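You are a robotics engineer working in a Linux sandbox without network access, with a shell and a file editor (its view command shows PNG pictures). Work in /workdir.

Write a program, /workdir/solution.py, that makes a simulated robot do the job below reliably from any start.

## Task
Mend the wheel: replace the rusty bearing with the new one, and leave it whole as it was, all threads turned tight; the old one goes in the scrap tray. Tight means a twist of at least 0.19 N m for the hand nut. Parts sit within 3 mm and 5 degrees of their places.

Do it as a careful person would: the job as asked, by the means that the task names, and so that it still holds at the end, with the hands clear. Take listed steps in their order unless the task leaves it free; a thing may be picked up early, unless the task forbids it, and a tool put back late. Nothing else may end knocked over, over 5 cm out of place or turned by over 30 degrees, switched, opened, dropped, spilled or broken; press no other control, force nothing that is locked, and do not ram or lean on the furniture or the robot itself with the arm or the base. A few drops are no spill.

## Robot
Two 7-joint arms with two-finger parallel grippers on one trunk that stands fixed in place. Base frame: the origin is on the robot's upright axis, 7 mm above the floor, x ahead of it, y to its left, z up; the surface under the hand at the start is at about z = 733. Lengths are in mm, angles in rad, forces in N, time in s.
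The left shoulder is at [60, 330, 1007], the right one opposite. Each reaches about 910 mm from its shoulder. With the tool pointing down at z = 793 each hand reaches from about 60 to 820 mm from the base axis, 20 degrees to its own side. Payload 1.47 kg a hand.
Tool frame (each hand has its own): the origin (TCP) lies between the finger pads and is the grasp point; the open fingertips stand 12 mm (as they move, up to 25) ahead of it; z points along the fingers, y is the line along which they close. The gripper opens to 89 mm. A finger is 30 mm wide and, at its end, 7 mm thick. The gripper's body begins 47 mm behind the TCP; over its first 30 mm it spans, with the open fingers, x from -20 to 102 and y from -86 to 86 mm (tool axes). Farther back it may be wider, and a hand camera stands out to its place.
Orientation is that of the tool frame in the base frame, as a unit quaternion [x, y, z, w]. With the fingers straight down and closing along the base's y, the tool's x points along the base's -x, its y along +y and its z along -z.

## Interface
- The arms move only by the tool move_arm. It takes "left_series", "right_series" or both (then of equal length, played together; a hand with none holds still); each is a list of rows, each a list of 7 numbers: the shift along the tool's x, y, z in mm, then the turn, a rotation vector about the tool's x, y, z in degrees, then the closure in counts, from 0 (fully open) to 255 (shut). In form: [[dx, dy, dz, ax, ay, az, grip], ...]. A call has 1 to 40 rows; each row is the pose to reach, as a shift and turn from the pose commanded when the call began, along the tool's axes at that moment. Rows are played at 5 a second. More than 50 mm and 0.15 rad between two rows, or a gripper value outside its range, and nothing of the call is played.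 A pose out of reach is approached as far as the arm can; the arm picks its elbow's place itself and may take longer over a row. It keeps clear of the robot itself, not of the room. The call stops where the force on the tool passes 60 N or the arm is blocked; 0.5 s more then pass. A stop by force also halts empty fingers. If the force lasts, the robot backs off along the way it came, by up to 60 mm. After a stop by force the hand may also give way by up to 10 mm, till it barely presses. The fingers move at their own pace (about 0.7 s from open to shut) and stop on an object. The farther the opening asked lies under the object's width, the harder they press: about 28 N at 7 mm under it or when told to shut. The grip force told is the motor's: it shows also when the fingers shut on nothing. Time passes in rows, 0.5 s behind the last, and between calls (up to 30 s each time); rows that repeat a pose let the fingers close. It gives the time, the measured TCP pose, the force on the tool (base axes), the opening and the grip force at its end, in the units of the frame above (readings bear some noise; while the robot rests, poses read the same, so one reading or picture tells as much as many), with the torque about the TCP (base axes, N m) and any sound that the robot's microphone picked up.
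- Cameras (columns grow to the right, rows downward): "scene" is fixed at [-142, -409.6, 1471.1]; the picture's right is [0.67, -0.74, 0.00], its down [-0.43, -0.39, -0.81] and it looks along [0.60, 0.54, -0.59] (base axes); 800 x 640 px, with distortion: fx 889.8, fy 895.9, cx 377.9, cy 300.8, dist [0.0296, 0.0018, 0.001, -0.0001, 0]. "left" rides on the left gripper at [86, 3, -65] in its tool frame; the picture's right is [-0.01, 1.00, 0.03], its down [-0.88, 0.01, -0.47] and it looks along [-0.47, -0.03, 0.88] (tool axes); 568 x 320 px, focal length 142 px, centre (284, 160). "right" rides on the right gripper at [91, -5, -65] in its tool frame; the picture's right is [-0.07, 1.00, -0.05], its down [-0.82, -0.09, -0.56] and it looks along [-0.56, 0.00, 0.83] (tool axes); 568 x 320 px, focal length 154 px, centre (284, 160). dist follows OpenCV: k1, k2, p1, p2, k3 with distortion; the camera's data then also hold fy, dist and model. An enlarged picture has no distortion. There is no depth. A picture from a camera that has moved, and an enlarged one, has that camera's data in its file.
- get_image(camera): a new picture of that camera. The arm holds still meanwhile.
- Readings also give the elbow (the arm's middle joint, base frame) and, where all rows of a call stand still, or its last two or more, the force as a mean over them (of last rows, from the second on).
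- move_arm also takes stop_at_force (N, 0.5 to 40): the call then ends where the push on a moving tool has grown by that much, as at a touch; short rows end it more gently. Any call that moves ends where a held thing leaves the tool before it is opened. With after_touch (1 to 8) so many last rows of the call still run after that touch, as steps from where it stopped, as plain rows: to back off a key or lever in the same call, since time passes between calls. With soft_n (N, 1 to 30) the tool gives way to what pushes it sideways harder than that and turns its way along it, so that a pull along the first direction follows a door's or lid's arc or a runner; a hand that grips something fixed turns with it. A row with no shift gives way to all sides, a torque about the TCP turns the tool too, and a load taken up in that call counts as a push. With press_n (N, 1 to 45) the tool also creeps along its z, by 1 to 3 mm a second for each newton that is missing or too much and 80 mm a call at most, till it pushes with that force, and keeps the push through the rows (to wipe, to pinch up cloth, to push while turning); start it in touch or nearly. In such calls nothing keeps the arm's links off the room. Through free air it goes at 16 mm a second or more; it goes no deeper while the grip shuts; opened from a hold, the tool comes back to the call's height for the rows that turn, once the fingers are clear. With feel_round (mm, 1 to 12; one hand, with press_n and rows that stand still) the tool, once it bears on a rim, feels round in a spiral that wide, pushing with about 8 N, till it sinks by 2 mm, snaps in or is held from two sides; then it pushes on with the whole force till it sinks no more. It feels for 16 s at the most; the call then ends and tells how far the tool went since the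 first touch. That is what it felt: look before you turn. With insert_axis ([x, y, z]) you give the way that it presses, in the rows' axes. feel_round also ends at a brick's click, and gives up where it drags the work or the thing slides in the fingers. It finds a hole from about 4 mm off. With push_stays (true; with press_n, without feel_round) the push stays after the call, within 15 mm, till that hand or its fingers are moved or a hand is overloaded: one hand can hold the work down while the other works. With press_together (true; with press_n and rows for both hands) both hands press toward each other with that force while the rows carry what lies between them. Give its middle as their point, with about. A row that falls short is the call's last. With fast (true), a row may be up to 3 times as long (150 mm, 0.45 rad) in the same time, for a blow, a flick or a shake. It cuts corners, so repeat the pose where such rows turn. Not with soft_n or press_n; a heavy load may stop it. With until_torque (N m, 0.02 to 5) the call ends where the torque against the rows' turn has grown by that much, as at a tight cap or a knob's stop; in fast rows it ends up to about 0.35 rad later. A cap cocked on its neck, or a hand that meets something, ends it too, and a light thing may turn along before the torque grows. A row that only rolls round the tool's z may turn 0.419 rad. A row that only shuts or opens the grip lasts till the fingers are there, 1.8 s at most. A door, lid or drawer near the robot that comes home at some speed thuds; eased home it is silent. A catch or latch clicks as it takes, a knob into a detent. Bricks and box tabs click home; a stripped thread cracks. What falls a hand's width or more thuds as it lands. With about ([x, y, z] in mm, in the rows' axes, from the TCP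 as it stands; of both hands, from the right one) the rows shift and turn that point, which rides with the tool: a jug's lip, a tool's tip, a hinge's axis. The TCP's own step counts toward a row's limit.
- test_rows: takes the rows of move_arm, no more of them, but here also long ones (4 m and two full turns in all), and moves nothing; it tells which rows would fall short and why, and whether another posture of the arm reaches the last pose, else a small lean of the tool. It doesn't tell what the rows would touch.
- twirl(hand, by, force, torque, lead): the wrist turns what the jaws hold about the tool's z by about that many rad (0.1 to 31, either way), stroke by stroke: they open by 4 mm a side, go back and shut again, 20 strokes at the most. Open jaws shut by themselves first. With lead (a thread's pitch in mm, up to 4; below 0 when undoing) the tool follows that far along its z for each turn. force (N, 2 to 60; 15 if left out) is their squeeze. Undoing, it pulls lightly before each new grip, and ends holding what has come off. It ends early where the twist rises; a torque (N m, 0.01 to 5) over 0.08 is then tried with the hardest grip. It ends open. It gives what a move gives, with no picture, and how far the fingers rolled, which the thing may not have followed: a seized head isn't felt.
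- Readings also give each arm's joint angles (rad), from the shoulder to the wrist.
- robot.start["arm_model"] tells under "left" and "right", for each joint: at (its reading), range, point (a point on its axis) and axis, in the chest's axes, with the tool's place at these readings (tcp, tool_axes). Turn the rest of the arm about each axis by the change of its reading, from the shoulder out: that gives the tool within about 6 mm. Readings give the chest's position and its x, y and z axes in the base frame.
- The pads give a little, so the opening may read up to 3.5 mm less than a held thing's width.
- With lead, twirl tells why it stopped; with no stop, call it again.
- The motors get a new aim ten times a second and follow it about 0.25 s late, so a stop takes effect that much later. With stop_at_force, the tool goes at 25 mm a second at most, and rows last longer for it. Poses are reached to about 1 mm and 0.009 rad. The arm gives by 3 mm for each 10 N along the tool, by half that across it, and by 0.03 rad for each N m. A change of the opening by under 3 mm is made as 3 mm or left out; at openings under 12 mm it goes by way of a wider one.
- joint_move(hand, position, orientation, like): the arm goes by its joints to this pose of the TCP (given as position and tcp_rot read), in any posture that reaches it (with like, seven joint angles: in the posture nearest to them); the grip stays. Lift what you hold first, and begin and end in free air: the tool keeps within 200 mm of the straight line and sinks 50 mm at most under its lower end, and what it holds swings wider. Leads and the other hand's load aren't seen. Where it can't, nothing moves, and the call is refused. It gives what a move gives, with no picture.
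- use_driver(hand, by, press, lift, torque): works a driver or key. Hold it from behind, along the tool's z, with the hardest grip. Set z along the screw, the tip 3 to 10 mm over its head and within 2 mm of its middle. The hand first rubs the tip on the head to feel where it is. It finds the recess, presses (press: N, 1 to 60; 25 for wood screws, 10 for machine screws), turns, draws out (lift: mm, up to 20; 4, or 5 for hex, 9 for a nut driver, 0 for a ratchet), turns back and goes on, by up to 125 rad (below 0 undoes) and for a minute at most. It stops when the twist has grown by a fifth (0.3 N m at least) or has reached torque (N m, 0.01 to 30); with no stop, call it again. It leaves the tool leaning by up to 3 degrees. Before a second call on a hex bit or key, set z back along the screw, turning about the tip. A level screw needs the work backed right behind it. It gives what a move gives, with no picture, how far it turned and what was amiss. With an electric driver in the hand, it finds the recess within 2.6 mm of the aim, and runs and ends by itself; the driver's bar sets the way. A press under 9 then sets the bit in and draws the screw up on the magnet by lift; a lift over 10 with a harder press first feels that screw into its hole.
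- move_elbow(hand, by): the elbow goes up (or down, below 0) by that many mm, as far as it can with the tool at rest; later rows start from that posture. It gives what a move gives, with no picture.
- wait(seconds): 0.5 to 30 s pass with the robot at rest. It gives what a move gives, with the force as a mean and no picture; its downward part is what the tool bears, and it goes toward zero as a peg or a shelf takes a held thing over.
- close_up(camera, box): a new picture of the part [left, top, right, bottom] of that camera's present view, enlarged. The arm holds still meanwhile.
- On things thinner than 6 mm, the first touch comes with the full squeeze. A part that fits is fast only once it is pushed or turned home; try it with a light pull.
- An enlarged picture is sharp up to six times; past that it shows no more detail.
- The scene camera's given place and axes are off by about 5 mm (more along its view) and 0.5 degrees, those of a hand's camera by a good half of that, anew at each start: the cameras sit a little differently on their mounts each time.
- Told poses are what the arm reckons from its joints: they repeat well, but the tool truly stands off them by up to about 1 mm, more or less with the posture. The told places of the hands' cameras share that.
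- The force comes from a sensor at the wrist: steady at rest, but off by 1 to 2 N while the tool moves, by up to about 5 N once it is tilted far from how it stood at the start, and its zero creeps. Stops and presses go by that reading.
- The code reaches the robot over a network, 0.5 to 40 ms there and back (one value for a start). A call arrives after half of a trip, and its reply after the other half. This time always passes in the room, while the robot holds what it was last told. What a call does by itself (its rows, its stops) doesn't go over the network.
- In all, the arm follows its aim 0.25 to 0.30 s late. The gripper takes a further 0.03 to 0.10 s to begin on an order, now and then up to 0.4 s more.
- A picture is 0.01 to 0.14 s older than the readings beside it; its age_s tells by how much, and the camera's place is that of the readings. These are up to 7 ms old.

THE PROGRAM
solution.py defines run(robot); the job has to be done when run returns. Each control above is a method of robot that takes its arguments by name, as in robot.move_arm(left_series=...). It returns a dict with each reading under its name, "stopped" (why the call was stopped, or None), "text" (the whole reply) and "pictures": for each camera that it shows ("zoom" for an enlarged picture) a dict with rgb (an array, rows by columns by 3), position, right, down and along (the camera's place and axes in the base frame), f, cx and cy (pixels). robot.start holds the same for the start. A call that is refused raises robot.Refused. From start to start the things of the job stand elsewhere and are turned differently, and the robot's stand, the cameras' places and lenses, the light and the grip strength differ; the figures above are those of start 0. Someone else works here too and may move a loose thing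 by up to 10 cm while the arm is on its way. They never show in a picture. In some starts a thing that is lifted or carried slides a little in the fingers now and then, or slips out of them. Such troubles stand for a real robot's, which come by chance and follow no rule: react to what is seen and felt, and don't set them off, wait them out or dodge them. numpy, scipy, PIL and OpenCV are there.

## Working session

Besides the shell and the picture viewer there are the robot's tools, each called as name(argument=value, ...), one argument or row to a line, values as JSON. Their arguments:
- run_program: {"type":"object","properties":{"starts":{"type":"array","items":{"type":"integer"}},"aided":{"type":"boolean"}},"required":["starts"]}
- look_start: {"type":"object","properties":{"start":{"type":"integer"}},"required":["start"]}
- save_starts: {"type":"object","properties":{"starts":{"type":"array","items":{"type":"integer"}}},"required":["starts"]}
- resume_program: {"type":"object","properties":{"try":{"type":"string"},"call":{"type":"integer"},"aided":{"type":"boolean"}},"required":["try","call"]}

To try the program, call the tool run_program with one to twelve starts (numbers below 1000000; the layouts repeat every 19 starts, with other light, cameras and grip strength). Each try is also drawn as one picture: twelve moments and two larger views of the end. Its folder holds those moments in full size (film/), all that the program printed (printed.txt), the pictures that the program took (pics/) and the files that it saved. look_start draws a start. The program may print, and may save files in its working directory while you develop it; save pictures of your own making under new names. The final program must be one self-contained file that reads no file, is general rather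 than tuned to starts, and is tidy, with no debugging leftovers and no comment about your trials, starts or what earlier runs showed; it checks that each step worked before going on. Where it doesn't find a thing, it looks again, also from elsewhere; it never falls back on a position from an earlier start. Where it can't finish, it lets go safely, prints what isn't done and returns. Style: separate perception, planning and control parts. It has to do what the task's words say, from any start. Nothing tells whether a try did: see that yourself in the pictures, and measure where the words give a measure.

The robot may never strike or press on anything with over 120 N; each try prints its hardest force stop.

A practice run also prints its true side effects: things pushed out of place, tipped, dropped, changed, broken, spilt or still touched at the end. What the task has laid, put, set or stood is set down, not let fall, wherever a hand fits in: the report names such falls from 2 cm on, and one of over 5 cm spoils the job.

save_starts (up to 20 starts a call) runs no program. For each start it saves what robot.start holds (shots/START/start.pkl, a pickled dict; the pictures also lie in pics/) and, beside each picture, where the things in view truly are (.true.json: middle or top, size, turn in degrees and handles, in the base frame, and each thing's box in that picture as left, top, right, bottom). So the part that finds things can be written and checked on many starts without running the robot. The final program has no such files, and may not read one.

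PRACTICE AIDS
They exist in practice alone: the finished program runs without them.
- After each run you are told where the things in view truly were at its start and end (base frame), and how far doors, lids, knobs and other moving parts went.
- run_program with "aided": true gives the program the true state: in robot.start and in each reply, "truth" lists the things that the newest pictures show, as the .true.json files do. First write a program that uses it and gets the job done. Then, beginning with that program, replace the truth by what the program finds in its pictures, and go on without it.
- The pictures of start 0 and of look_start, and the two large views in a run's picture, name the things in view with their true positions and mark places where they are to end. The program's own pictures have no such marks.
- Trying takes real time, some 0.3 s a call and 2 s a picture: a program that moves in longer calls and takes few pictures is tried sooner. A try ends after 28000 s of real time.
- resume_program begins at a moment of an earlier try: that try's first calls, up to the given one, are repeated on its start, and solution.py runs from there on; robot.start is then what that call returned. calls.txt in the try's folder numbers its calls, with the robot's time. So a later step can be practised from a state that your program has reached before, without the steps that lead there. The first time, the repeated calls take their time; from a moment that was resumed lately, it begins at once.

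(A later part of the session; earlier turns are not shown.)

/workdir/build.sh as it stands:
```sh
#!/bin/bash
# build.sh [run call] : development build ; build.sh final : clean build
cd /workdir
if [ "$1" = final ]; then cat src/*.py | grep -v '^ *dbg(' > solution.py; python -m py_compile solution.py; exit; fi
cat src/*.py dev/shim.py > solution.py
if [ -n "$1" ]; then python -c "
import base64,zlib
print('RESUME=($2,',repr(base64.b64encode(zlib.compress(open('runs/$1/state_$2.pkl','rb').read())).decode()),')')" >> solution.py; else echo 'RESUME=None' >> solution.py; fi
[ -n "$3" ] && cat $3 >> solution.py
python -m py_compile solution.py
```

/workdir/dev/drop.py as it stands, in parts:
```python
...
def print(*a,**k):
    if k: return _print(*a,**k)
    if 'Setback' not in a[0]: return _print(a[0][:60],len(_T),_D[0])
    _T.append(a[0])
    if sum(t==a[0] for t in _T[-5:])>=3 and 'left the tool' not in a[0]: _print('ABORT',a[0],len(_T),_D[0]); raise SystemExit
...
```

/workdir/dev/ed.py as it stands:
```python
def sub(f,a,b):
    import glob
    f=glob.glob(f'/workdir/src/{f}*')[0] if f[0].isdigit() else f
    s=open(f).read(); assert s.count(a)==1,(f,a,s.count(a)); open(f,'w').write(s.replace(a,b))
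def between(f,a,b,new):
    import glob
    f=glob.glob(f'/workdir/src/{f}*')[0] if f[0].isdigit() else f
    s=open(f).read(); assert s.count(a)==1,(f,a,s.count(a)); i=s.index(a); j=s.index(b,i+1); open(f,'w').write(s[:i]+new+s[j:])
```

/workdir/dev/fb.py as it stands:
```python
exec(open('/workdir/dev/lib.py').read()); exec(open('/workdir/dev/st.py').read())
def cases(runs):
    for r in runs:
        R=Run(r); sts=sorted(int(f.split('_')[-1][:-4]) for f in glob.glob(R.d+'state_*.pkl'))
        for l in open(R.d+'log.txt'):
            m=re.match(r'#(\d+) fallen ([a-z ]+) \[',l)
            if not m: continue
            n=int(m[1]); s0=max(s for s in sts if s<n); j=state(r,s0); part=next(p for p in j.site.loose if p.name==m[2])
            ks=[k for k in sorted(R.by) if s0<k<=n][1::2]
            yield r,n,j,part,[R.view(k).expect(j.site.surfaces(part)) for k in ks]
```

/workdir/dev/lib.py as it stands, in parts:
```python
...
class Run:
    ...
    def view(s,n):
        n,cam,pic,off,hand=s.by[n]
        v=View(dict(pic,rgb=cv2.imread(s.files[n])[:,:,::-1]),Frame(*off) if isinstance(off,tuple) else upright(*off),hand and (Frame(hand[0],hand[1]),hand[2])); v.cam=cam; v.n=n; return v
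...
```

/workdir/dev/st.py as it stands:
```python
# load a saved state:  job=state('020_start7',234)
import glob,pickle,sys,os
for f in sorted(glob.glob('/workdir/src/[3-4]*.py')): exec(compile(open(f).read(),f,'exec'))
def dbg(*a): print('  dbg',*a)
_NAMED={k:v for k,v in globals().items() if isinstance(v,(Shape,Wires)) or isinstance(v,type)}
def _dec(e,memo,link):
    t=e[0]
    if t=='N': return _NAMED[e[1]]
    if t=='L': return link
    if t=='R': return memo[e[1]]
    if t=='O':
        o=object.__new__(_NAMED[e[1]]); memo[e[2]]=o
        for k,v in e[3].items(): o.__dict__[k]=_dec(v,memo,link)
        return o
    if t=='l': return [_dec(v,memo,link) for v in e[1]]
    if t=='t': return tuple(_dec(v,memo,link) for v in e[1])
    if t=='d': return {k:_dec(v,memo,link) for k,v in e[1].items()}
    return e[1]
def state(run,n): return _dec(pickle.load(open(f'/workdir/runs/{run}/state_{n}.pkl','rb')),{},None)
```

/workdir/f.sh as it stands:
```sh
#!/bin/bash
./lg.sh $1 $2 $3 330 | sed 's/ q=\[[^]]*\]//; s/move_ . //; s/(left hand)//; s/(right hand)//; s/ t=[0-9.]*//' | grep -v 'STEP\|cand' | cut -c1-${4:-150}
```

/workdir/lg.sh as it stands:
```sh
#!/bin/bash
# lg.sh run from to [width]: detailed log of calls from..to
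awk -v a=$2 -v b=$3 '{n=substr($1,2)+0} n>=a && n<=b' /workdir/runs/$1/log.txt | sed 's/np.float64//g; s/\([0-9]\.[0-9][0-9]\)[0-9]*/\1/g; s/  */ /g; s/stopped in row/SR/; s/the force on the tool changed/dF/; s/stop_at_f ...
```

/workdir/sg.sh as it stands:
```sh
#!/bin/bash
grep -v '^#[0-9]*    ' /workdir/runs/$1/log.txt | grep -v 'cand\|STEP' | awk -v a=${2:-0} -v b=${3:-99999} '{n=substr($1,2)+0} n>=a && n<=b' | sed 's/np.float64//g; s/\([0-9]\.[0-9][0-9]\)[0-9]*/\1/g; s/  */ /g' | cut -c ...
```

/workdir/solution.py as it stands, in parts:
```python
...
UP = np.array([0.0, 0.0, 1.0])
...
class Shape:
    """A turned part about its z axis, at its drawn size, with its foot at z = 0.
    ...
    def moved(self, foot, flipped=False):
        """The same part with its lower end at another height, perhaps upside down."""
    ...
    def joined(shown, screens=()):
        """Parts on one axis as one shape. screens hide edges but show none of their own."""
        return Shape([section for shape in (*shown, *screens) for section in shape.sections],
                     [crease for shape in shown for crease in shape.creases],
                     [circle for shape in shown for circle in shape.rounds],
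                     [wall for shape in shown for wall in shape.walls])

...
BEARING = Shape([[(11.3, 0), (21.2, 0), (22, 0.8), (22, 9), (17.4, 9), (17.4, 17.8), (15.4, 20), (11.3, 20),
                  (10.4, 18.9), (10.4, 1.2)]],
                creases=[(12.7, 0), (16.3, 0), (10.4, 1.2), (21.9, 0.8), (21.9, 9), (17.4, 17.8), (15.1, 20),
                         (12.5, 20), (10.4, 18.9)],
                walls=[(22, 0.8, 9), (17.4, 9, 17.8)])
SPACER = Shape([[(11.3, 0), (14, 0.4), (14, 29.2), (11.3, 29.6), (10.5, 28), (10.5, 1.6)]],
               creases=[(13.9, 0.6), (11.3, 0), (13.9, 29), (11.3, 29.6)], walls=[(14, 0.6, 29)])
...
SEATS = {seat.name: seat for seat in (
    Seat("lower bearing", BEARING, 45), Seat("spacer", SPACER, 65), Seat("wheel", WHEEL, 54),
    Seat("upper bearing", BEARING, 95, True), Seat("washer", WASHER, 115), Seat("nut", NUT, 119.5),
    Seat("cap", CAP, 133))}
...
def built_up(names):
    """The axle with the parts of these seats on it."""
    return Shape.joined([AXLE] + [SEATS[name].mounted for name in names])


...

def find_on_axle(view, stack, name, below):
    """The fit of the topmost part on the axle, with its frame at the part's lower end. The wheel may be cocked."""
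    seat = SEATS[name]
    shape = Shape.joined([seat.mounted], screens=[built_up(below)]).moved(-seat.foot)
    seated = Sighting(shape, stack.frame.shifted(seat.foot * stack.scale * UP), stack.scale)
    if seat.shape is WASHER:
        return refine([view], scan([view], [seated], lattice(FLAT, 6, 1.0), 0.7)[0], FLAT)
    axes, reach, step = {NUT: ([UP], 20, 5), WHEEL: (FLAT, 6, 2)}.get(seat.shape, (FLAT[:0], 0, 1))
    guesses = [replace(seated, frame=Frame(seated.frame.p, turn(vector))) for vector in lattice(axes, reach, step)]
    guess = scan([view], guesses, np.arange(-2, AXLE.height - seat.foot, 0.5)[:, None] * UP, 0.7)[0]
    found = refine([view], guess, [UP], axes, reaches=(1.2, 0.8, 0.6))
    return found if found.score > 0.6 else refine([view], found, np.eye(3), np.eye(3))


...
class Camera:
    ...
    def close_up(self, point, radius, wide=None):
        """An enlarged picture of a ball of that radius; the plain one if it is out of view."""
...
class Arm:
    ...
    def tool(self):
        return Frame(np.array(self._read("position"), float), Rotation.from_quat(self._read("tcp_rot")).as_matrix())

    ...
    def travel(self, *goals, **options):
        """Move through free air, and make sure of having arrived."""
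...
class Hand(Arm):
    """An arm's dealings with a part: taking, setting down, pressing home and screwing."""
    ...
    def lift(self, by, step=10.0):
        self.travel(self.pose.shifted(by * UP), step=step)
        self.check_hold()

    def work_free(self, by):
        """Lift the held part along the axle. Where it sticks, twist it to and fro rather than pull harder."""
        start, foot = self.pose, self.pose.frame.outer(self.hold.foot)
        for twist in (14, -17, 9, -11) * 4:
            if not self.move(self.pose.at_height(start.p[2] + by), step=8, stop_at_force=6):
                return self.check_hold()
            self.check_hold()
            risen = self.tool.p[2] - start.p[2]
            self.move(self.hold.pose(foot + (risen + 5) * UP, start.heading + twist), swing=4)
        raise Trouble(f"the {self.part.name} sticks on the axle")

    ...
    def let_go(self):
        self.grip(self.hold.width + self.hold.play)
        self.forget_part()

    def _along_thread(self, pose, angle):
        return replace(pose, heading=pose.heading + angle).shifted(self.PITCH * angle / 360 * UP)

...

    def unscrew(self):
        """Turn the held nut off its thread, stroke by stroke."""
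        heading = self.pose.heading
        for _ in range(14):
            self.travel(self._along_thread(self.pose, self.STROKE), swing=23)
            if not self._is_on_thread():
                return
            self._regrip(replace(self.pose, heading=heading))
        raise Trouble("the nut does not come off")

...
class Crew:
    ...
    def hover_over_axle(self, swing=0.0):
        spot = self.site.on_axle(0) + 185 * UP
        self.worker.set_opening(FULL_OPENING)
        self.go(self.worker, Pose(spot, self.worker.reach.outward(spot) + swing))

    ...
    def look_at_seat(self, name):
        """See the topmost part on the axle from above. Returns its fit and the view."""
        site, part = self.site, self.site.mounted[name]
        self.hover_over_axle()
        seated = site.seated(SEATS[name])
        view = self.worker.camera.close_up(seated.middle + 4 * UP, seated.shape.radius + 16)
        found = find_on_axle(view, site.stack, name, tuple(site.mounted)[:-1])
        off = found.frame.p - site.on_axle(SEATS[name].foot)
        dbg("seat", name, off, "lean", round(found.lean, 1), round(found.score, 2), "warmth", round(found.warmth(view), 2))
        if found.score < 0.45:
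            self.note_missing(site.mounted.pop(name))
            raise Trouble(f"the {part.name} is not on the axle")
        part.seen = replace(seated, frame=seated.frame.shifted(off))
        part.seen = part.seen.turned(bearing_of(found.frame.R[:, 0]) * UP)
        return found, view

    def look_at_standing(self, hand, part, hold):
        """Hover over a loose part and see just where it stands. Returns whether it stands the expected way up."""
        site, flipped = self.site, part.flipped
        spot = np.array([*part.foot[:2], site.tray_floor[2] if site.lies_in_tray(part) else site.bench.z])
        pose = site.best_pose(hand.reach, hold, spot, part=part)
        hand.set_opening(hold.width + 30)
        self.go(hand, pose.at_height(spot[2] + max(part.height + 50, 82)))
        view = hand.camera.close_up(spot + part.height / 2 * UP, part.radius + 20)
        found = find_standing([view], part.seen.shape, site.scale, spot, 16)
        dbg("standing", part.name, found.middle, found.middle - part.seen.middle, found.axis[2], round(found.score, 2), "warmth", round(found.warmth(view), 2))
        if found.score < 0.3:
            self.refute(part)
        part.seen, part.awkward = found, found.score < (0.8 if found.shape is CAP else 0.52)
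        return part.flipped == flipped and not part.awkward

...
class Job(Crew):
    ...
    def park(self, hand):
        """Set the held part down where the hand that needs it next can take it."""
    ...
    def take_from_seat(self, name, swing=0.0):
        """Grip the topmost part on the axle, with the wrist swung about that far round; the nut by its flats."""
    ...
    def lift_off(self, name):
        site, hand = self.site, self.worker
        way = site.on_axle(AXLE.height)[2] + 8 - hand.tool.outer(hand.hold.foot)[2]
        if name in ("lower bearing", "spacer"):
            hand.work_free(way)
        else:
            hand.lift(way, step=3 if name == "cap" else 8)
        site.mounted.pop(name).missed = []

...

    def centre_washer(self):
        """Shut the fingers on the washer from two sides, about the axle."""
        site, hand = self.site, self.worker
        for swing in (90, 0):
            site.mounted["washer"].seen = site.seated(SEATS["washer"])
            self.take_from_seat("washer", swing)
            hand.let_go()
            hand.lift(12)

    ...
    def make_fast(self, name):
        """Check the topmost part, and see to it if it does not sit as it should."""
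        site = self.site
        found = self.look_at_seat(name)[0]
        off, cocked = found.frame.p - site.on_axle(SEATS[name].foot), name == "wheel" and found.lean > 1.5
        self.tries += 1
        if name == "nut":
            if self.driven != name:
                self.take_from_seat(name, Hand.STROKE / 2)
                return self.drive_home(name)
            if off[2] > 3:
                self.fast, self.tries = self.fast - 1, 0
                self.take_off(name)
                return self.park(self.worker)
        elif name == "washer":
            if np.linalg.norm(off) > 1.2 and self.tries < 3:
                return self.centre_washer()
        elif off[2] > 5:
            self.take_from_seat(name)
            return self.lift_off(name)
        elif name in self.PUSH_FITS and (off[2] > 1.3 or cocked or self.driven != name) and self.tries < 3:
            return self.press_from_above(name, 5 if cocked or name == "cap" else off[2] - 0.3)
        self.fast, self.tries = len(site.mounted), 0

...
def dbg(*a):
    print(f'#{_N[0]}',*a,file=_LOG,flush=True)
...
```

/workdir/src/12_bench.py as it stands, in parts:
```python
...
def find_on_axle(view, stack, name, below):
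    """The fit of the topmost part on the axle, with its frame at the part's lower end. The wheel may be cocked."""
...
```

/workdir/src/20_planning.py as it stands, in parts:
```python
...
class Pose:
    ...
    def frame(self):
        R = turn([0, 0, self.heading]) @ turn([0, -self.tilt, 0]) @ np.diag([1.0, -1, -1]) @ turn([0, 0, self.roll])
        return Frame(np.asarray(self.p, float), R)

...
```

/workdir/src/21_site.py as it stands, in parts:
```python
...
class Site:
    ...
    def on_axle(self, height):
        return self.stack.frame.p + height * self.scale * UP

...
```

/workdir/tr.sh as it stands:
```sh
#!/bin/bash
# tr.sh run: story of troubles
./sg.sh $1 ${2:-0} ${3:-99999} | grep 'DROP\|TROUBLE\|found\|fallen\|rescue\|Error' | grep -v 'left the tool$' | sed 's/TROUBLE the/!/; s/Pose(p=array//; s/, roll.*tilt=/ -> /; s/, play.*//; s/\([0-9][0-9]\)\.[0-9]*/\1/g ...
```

```bash
cd /workdir; cat > /tmp/a.py <<'E'
exec(open('/workdir/dev/fb.py').read())
import re
for d in sorted(glob.glob('/workdir/runs/02[78]*')+glob.glob('/workdir/runs/031*')):
    r=d.split('/')[-1]; R=Run(r); sts=sorted(int(f.split('_')[-1][:-4]) for f in glob.glob(R.d+'state_*.pkl'))
    T=open(R.d+'log.txt').read()
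    ns=[int(n) for n in re.findall(r'#(\d+) seat nut',T)]; ub=re.findall(r'seat upper bearing \[(.*)\]',T)[-1].split()[-1]; w=re.findall(r'seat washer (\[.*\])',T)[-1]
    o=[]
    for n in (ns[0],ns[-1]):
        j=state(r,max(s for s in sts if s<n))
        f=find_on_axle(R.view(n),j.site.stack,'washer',tuple(k for k in j.site.mounted if k!='washer')); o+=[(f.frame.p-j.site.on_axle(115))[:2].round(1),round(f.score,2)]
    print(r[:3],r[9:],'ub',ub,*o)
E
python /tmp/a.py
```

```text
027 100 ub 0.96 [-0.1  0.4] 0.8 [-0.2 -0.4] 0.71
027 101 ub 0.46 [-0.2 -0. ] 0.78 [-1.2 -0.5] 0.8
027 102 ub 0.28 [-1.   0.9] 0.74 [-1.2  1.4] 0.74
027 103 ub 0.51 [-1.1  0.8] 0.74 [ 0.  -1.2] 0.73
027 104 ub 0.25 [ 0.2 -0.1] 0.78 [-0.9  0.2] 0.8
027 105 ub -0.29 [-0.2 -0. ] 0.78 [-0.2 -0. ] 0.78
027 106 ub -0.8 [-1.5  0.3] 0.73 [ 0.2 -0.1] 0.77
027 107 ub 1.23 [-1.3  0.4] 0.82 [-0.2 -1.4] 0.8
027 108 ub -0.51 [-0.2 -0.2] 0.73 [-1.1  0.1] 0.73
027 109 ub 0.58 [0.1 0. ] 0.75 [0.6 0.4] 0.79
027 110 ub -0.96 [-0.9 -0.4] 0.81 [-0.2 -0.5] 0.89
027 111 ub 0.4 [-1.6  0.6] 0.79 [-1.9  0.8] 0.73
028 105 ub -0.33 [0.3 0.1] 0.78 [-0.2 -0.2] 0.81
028 114 ub -0.26 [ 0.1 -0.2] 0.77 [-0.5  0.2] 0.7
028 117 ub -0.06 [-0.8  0.8] 0.7 [-0.1 -0.1] 0.79
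028 118 ub 0.33 [-1.5  0.7] 0.77 [-0.8  0.8] 0.78
028 120 ub -0.36 [-1.2  0.4] 0.79 [-0.1 -0.4] 0.78
028 26 ub -0.45 [-1.1  0.8] 0.76 [-0.6  0.5] 0.78
031 105 ub 0.24 [0.3 0.2] 0.77 [-0.1  2.7] 0.74
031 118 ub 0.57 [-1.2  1. ] 0.77 [ 0.5 -0.3] 0.76
031 121 ub 1.07 [0.2 0.1] 0.76 [0.1 0.1] 0.75
031 123 ub 0.83 [-1.2 -0.3] 0.75 [-2.1  1.6] 0.79
031 124 ub -0.31 [ 0.2 -0.2] 0.78 [0.1 0.3] 0.8
031 129 ub -0.6 [-0.1  0. ] 0.74 [-0.5  0.9] 0.81
031 137 ub -0.19 [-0.7  0.9] 0.78 [-0.1 -0.3] 0.71
031 143 ub 0.33 [-1.2 -1. ] 0.8 [-0.3  0. ] 0.76
```

```bash
cd /workdir; cat > /tmp/e.py <<'E'
exec(open('/workdir/dev/ed.py').read())
sub('12','''def find_on_axle(view, stack, name, below):
    """The fit of the topmost part on the axle, with its frame at the part's lower end. The wheel may be cocked."""
    seat = SEATS[name]
    shape = Shape.joined([seat.mounted], screens=[built_up(below)]).moved(-seat.foot)
''','''def find_on_axle(view, stack, name, filled):
    """The fit of the part in one of the filled seats, with its frame at its lower end. The wheel may be cocked."""
    seat, others = SEATS[name], tuple(other for other in filled if other != name)
    shape = Shape.joined([seat.mounted], screens=[built_up(others)]).moved(-seat.foot)
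''')
sub('40','name, tuple(site.mounted)[:-1])','name, site.mounted)')
sub('40','''    def look_at_standing(self''','''    def look_under_nut(self):
        """See how far the washer is off the axle's line. Each of two views tells the share that lies across it."""
        site, hand, shares = self.site, self.worker, []
        seat = site.on_axle(SEATS["washer"].foot)
        for swing in (0, -90 * hand.side):
            self.hover_over_axle(swing)
            found = find_on_axle(hand.camera.close_up(seat + 4 * UP, 36), site.stack, "washer", site.mounted)
            shares.append((found.frame.p - seat) @ hand.tool.R[:, 1])
        dbg("under nut", np.array(shares))
        return np.hypot(*shares)

    def look_at_standing(self''')
sub('40','''                return self.park(self.worker)
        elif name == "washer":''','''                return self.park(self.worker)
            if self.tries < 5 and self.look_under_nut() > 1.7:
                self.slacken_nut()
                return self.centre_washer()
        elif name == "washer":''')
sub('40','''    def centre_washer(self):''','''    def slacken_nut(self):
        self.take_from_seat("nut", -Hand.STROKE / 2)
        self.driven = None
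        self.worker.turn_back()
        self.worker.let_go()
        self.worker.lift(30)

    def centre_washer(self):''')
sub('31','''    def unscrew(self):''','''    def turn_back(self):
        self.travel(self._along_thread(self.pose, self.STROKE), swing=23)

    def unscrew(self):''')
sub('31','''            self.travel(self._along_thread(self.pose, self.STROKE), swing=23)
            if not''','''            self.turn_back()
            if not''')
sub('31','''        for twist in (14, -17, 9, -11) * 4:''','''        for pull, twist in enumerate((14, -17, 9, -11) * 3, start=5):''')
sub('31','(risen + 5) * UP','(risen + pull) * UP')
sub('31','''Where it sticks, twist it to and fro rather than pull harder."""''','''Where it sticks, twist it to and fro under a growing pull."""''')
sub('40','if name in ("lower bearing", "spacer"):','if SEATS[name].shape in (BEARING, SPACER):')
E
python /tmp/e.py; ./build.sh; sed -i 's/self.look_under_nut() > 1.7/self.look_under_nut() > 1.7*(self.tries>1)/' solution.py
```

```text
(no output)
```

run_program(
  starts=[115,116,119,122,112,113],
)

```text
start 115: the program ran to its end; ended at 606 s after 483 calls; force stops 0; side effects: none; picture: runs/032_start115/film.png
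truly, at the start (base frame, mm): tyred wheel middle [505.0, 116.0, 810.0], turned -96.0 degrees; bearing middle [361.0, -77.0, 742.0], turned 98.0 degrees; thrust washer middle [505.0, 116.0, 846.0], turned -96.0 degrees; hand nut middle [505.0, 116.0, 855.0], turned -96.0 degrees; axle cap middle [505.0, 116.0, 871.0], turned -96.0 degrees; rusty bearing middle [505.0, 116.0, 834.0], turned -96.0 degrees; scrap tray top [464.0, -34.0, 736.0], turned 1.0 degrees; wood block middle [385.0, 271.0, 739.0], turned -148.0 degrees; scrap tray middle [464.0, -34.0, 748.0], turned 1.0 degrees; touch-up caddy middle [512.0, 583.0, 756.0], turned -110.0 degrees
truly, at the end (base frame, mm): 
! left  4 (left hand): the held thing left the tool; the command
The wheel is mended.

start 116: the program ran to its end; ended at 585 s after 508 calls; force stops 0; side effects: none; picture: runs/032_start116/film.png
truly, at the start (base frame, mm): 
truly, at the end (base frame, mm): tyred wheel middle [613.0, 8.0, 816.0], turned -140.0 degrees; bearing middle [613.0, 7.0, 840.0], turned 64.0 degrees; thrust washer middle [790.0, 74.0, 743.0], turned -102.0 degrees; hand nut middle [485.0, 18.0, 748.0], turned -179.0 degrees; axle cap middle [515.0, 77.0, 751.0], turned 8.0 degrees; rusty bearing middle [539.0, -105.0, 755.0], turned 94.0 degrees; scrap tray top [542.0, -107.0, 745.0], turned 19.0 degrees
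! washer is not where it seemed to be
! fingers cannot get at the washer
! fingers cannot get at the washer
! fingers cannot get at the washer
! fingers cannot get at the washer
! fingers cannot get at the washer
! fingers cannot get at the washer
! fingers cannot get at the washer
! fingers cannot get at the washer
! fingers cannot get at the washer
! fingers cannot get at the washer
! fingers cannot get at the washer
! fingers cannot get at the washer
! fingers cannot get at the washer
! fingers cannot get at the washer
! fingers cannot get at the washer
! fingers cannot get at the washer
! fingers cannot get at the washer
! fingers cannot get at the washer
! fingers cannot get at the washer
! fingers cannot get at the washer
! fingers cannot get at the washer
! fingers cannot get at the washer
! fingers cannot get at the washer
! fingers cannot get at the washer
Not done: the washer is not fast in its place; the nut is not fa

start 119: the program ran to its end; ended at 596 s after 476 calls; force stops 0; side effects: none; picture: runs/032_start119/film.png
truly, at the start (base frame, mm): tyred wheel middle [564.0, 67.0, 819.0], turned -95.0 degrees; bearing middle [413.0, -165.0, 750.0], turned 129.0 degrees; thrust washer middle [564.0, 67.0, 856.0], turned -95.0 degrees; hand nut middle [564.0, 67.0, 865.0], turned -95.0 degrees; axle cap middle [564.0, 67.0, 882.0], turned -95.0 degrees; rusty bearing middle [564.0, 67.0, 844.0], turned -95.0 degrees; scrap tray top [409.0, 1.0, 744.0], turned 48.0 degrees; scrap tray middle [409.0, 1.0, 754.0], turned 48.0 degrees; wood block middle [491.0, 156.0, 748.0], turned -96.0 degrees
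truly, at the end (base frame, mm): 
The wheel is mended.

start 122: the program ran to its end; ended at 555 s after 440 calls; force stops 0; side effects: none; picture: runs/032_start122/film.png
truly, at the start (base frame, mm): tyred wheel middle [501.0, 9.0, 813.0], turned -86.0 degrees; bearing middle [298.0, -112.0, 746.0], turned -54.0 degrees; thrust washer middle [501.0, 9.0, 848.0], turned -86.0 degrees; hand nut middle [501.0, 9.0, 857.0], turned -86.0 degrees; axle cap middle [501.0, 9.0, 873.0], turned -86.0 degrees; scrap tray top [496.0, -147.0, 740.0], turned -37.0 degrees; scrap tray middle [496.0, -147.0, 751.0], turned -37.0 degrees; wood block middle [428.0, 100.0, 744.0], turned -105.0 degrees
truly, at the end (base frame, mm): 
The wheel is mended.

start 112: the program ran to its end; ended at 541 s after 433 calls; force stops 0; side effects: none; picture: runs/032_start112/film.png
truly, at the start (base frame, mm): tyred wheel middle [583.0, 111.0, 824.0], turned -83.0 degrees; bearing middle [430.0, 40.0, 754.0], turned -101.0 degrees; thrust washer middle [583.0, 111.0, 860.0], turned -83.0 degrees; hand nut middle [583.0, 111.0, 870.0], turned 29.0 degrees; axle cap middle [583.0, 111.0, 886.0], turned -83.0 degrees; rusty bearing middle [583.0, 111.0, 848.0], turned -83.0 degrees; scrap tray top [590.0, -66.0, 748.0], turned -65.0 degrees; wood block middle [441.0, 241.0, 752.0], turned -47.0 degrees; touch-up caddy middle [472.0, 556.0, 771.0], turned -97.0 degrees; scrap tray middle [590.0, -66.0, 758.0], turned -65.0 degrees; leaflet middle [796.0, 130.0, 889.0], turned -86.0 degrees
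truly, at the end (base frame, mm): tyred wheel middle [583.0, 111.0, 824.0], turned -84.0 degrees; bearing middle [583.0, 111.0, 848.0], turned -116.0 degrees; thrust washer middle [583.0, 111.0, 860.0], turned -83.0 degrees; hand nut middle [583.0, 111.0, 869.0], turned 78.0 degrees; axle cap middle [583.0, 111.0, 886.0], turned -84.0 degrees; rusty bearing middle [591.0, -64.0, 758.0], turned -88.0 degrees; scrap tray top [590.0, -66.0, 748.0], turned -65.0 degrees; touch-up caddy middle [472.0, 556.0, 771.0], turned -97.0 degrees; wood block middle [441.0, 241.0, 752.0], turned -47.0 degrees
The wheel is mended.

start 113: the program ran to its end; ended at 557 s after 437 calls; force stops 0; side effects: none; picture: runs/032_start113/film.png
truly, at the start (base frame, mm): tyred wheel middle [618.0, 8.0, 818.0], turned -128.0 degrees; bearing middle [423.0, -59.0, 750.0], turned 102.0 degrees; thrust washer middle [618.0, 8.0, 854.0], turned -128.0 degrees; hand nut middle [618.0, 8.0, 863.0], turned -128.0 degrees; axle cap middle [618.0, 8.0, 879.0], turned -128.0 degrees; rusty bearing middle [618.0, 8.0, 842.0], turned -128.0 degrees; scrap tray top [497.0, -151.0, 744.0], turned -115.0 degrees; scrap tray middle [497.0, -151.0, 755.0], turned -115.0 degrees
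truly, at the end (base frame, mm): tyred wheel middle [618.0, 8.0, 818.0], turned -162.0 degrees; bearing middle [618.0, 8.0, 843.0], turned 23.0 degrees; thrust washer middle [618.0, 8.0, 855.0], turned 173.0 degrees; hand nut middle [618.0, 8.0, 863.0], turned -64.0 degrees; axle cap middle [618.0, 8.0, 879.0], turned -129.0 degrees; rusty bearing middle [497.0, -151.0, 754.0], turned -126.0 degrees; scrap tray top [497.0, -151.0, 745.0], turned -115.0 degrees
truly, parts that move: light switch rocker turns from -7 (shut) to 7 (open) degrees: 7 at the start, 7 to 7 on the way, 7 at the end
The wheel is mended.
```

```bash
cd /workdir; for d in runs/032*; do echo $d $(grep -h "under nut\|tight" $d/log.txt | grep -v move_ | cut -d' ' -f2- | tr '\n' ' '); n=$(grep -m1 'seat upper' $d/log.txt | cut -d' ' -f1 | tr -d '#');  ./f.sh $(basename $d) $((n+5)) $((n+8)) 110 | grep -v 'set down' | cut -c1-100 | head -2; done
```

```text
runs/032_start112 tight 0.41 under nut [-0.38 -0.16] tight 0.51 under nut [0.21 0.3 ]
#171 p=[583. 111.3 875. ] h=-22.4 tl=-0.0 F=[-0.8,0.5,-0.1] Mz=-0.02 o=43.6 {'saf': 6} ['SR 2 : dF']
#172 p=[582.5 111.3 878.7] h=-8.7 tl=0.1 F=[0.4,-0.5,-5.2] Mz=0.0 o=43.6 
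runs/032_start113 tight 0.53 under nut [0.2 0.07] tight 0.41 under nut [ 0.36 -0.41]
#181 p=[618.7 8. 870.2] h=-30.0 tl=-0.1 F=[-1.0,0.9,1.9] Mz=-0.01 o=42.0 {'saf': 6} ['SR 2 : dF']
#182 p=[618.3 8.2 873.1] h=-15.7 tl=0.1 F=[1.6,-0.4,-3.9] Mz=0.0 o=42.0 
runs/032_start115 tight 0.43 under nut [-0.06 0.32] tight 0.62 under nut [ 0.82 -0.12]
#182 p=[504.7 116.4 862.7] h=-25.3 tl=-0.1 F=[-2.5,1.6,3.7] Mz=0.0 o=42.0 {'saf': 6} ['SR 2 : dF']
#183 p=[504.4 116. 862.7] h=-12.1 tl=-0.0 F=[-0.4,0.7,-7.3] Mz=0.0 o=42.0 
runs/032_start116
#174 p=[613.1 6.7 867.9] h=-30.4 tl=0.0 F=[1.3,-0.9,0.8] Mz=-0.02 o=40.0 {'saf': 6} ['SR 2 : dF']
#175 p=[613.1 6.7 869.8] h=-16.0 tl=-0.1 F=[2.6,-1.3,-5.3] Mz=0.01 o=40.0 
runs/032_start119 tight 0.42 under nut [ 0.5 -0.08] tight 0.42 under nut [0.12 0.36]
#195 p=[563.7 68.1 870.5] h=-27.3 tl=-0.1 F=[0.3,0.5,-0.1] Mz=0.09 o=42.7 {'saf': 6} ['SR 2 : dF']
#196 p=[563.4 68.5 871.8] h=-13.8 tl=-0.1 F=[0.7,0.0,-8.4] Mz=-0.04 o=42.7 
runs/032_start122 tight 0.5 under nut [-0.63 -0.42] tight 0.53 under nut [-0.13 0.22]
#185 p=[499.7 8.9 863.7] h=-36.0 tl=0.1 F=[0.1,0.5,-0.3] Mz=-0.06 o=41.2 {'saf': 6} ['SR 2 : dF']
#186 p=[500.3 9.3 866.1] h=-22.3 tl=-0.2 F=[0.3,0.3,-6.7] Mz=0.0 o=41.2 
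```

```bash
cd /workdir; ./tr.sh 032_start116 | cut -c1-200 | tail -40; wc -l src/*.py
```

```text
#296 fallen washer [790 74 742] [ 0.2 0.1 -0.26] [-0. -0.0 1. ] 0.9 3
#296 ! fingers cannot get at the washer 
#307 fallen washer [790 74 743] [-0.2 -0.0 1.2 ] [ 0. -0.0 1. ] 0.8 3
#307 ! fingers cannot get at the washer 
#318 fallen washer [790 74 743] [-0.0 0.0 0.05] [-0.0 -0.0 1. ] 0.9 3
#318 ! fingers cannot get at the washer 
#329 fallen washer [790 74 743] [ 0.4 -0.2 0.06] [-0.0 -0.0 1. ] 0.9 3
#329 ! fingers cannot get at the washer 
#340 fallen washer [790 74 742] [-0.3 0.0 -1.02] [-0.0 -0.0 1. ] 0.9 3
#340 ! fingers cannot get at the washer 
#351 fallen washer [790 74 744] [-0.2 0.2 1.13] [-0. -0.0 1. ] 0.9 3
#351 ! fingers cannot get at the washer 
#362 fallen washer [790 74 743] [ 0.2 -0.3 -0.71] [-0.0 -0.0 1. ] 0.9 3
#362 ! fingers cannot get at the washer 
#373 fallen washer [790 74 743] [-0.0 0.0 -0.27] [-0.0 -0.0 1. ] 0.9 3
#373 ! fingers cannot get at the washer 
#384 fallen washer [790 74 743] [0.1 0.1 0.63] [-0.0 -0.0 1. ] 0.9 3
#384 ! fingers cannot get at the washer 
#395 fallen washer [790 74 741] [ 0.0 0.0 -1.85] [-0.0 -0.0 1. ] 0.9 3
#395 ! fingers cannot get at the washer 
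#406 fallen washer [790 74 742] [ 0.0 -0.0 0.52] [ 0.0 -0.0 1. ] 0.9 3
#406 ! fingers cannot get at the washer 
#417 fallen washer [790 73 742] [-0.0 -0.2 0.55] [-0. -0.0 1. ] 0.9 3
#417 ! fingers cannot get at the washer 
#428 fallen washer [790 74 742] [ 0.1 0.3 -0.39] [-0. -0.0 1. ] 0.9 3
#428 ! fingers cannot get at the washer 
#439 fallen washer [790 74 742] [-0.3 -0.0 0.25] [ 0. -0.0 1. ] 0.9 3
#439 ! fingers cannot get at the washer 
#450 fallen washer [790 74 742] [ 0.2 0.0 -0.52] [-0.0 -0.0 1. ] 0.9 3
#450 ! fingers cannot get at the washer 
#461 fallen washer [790 74 743] [ 0.2 -0.2 1.19] [-0.0 -0.0 1. ] 0.9 3
#461 ! fingers cannot get at the washer 
#472 fallen washer [790 74 742] [-0.0 0.1 -0.72] [ 0. -0.0 1. ] 0.9 3
#472 ! fingers cannot get at the washer 
#483 fallen washer [790 74 742] [-0.2 -0.0 0.11] [-0.0 -0.0 1. ] 0.9 3
#483 ! fingers cannot get at the washer 
#494 fallen washer [790 74 743] [-0.1 -0.1 0.67] [-0.0 -0.0 1. ] 0.9 3
#494 ! fingers cannot get at the washer 
#505 fallen washer [790 73 743] [ 0.1 -0.2 -0.39] [-0.0 -0.0 1. ] 0.9 3
#505 ! fingers cannot get at the washer 
    78 src/00_head.py
   189 src/10_shapes.py
   307 src/11_view.py
   175 src/12_bench.py
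    81 src/20_planning.py
   390 src/21_site.py
   157 src/30_control.py
   180 src/31_hand.py
   667 src/40_job.py
  2224 total
```

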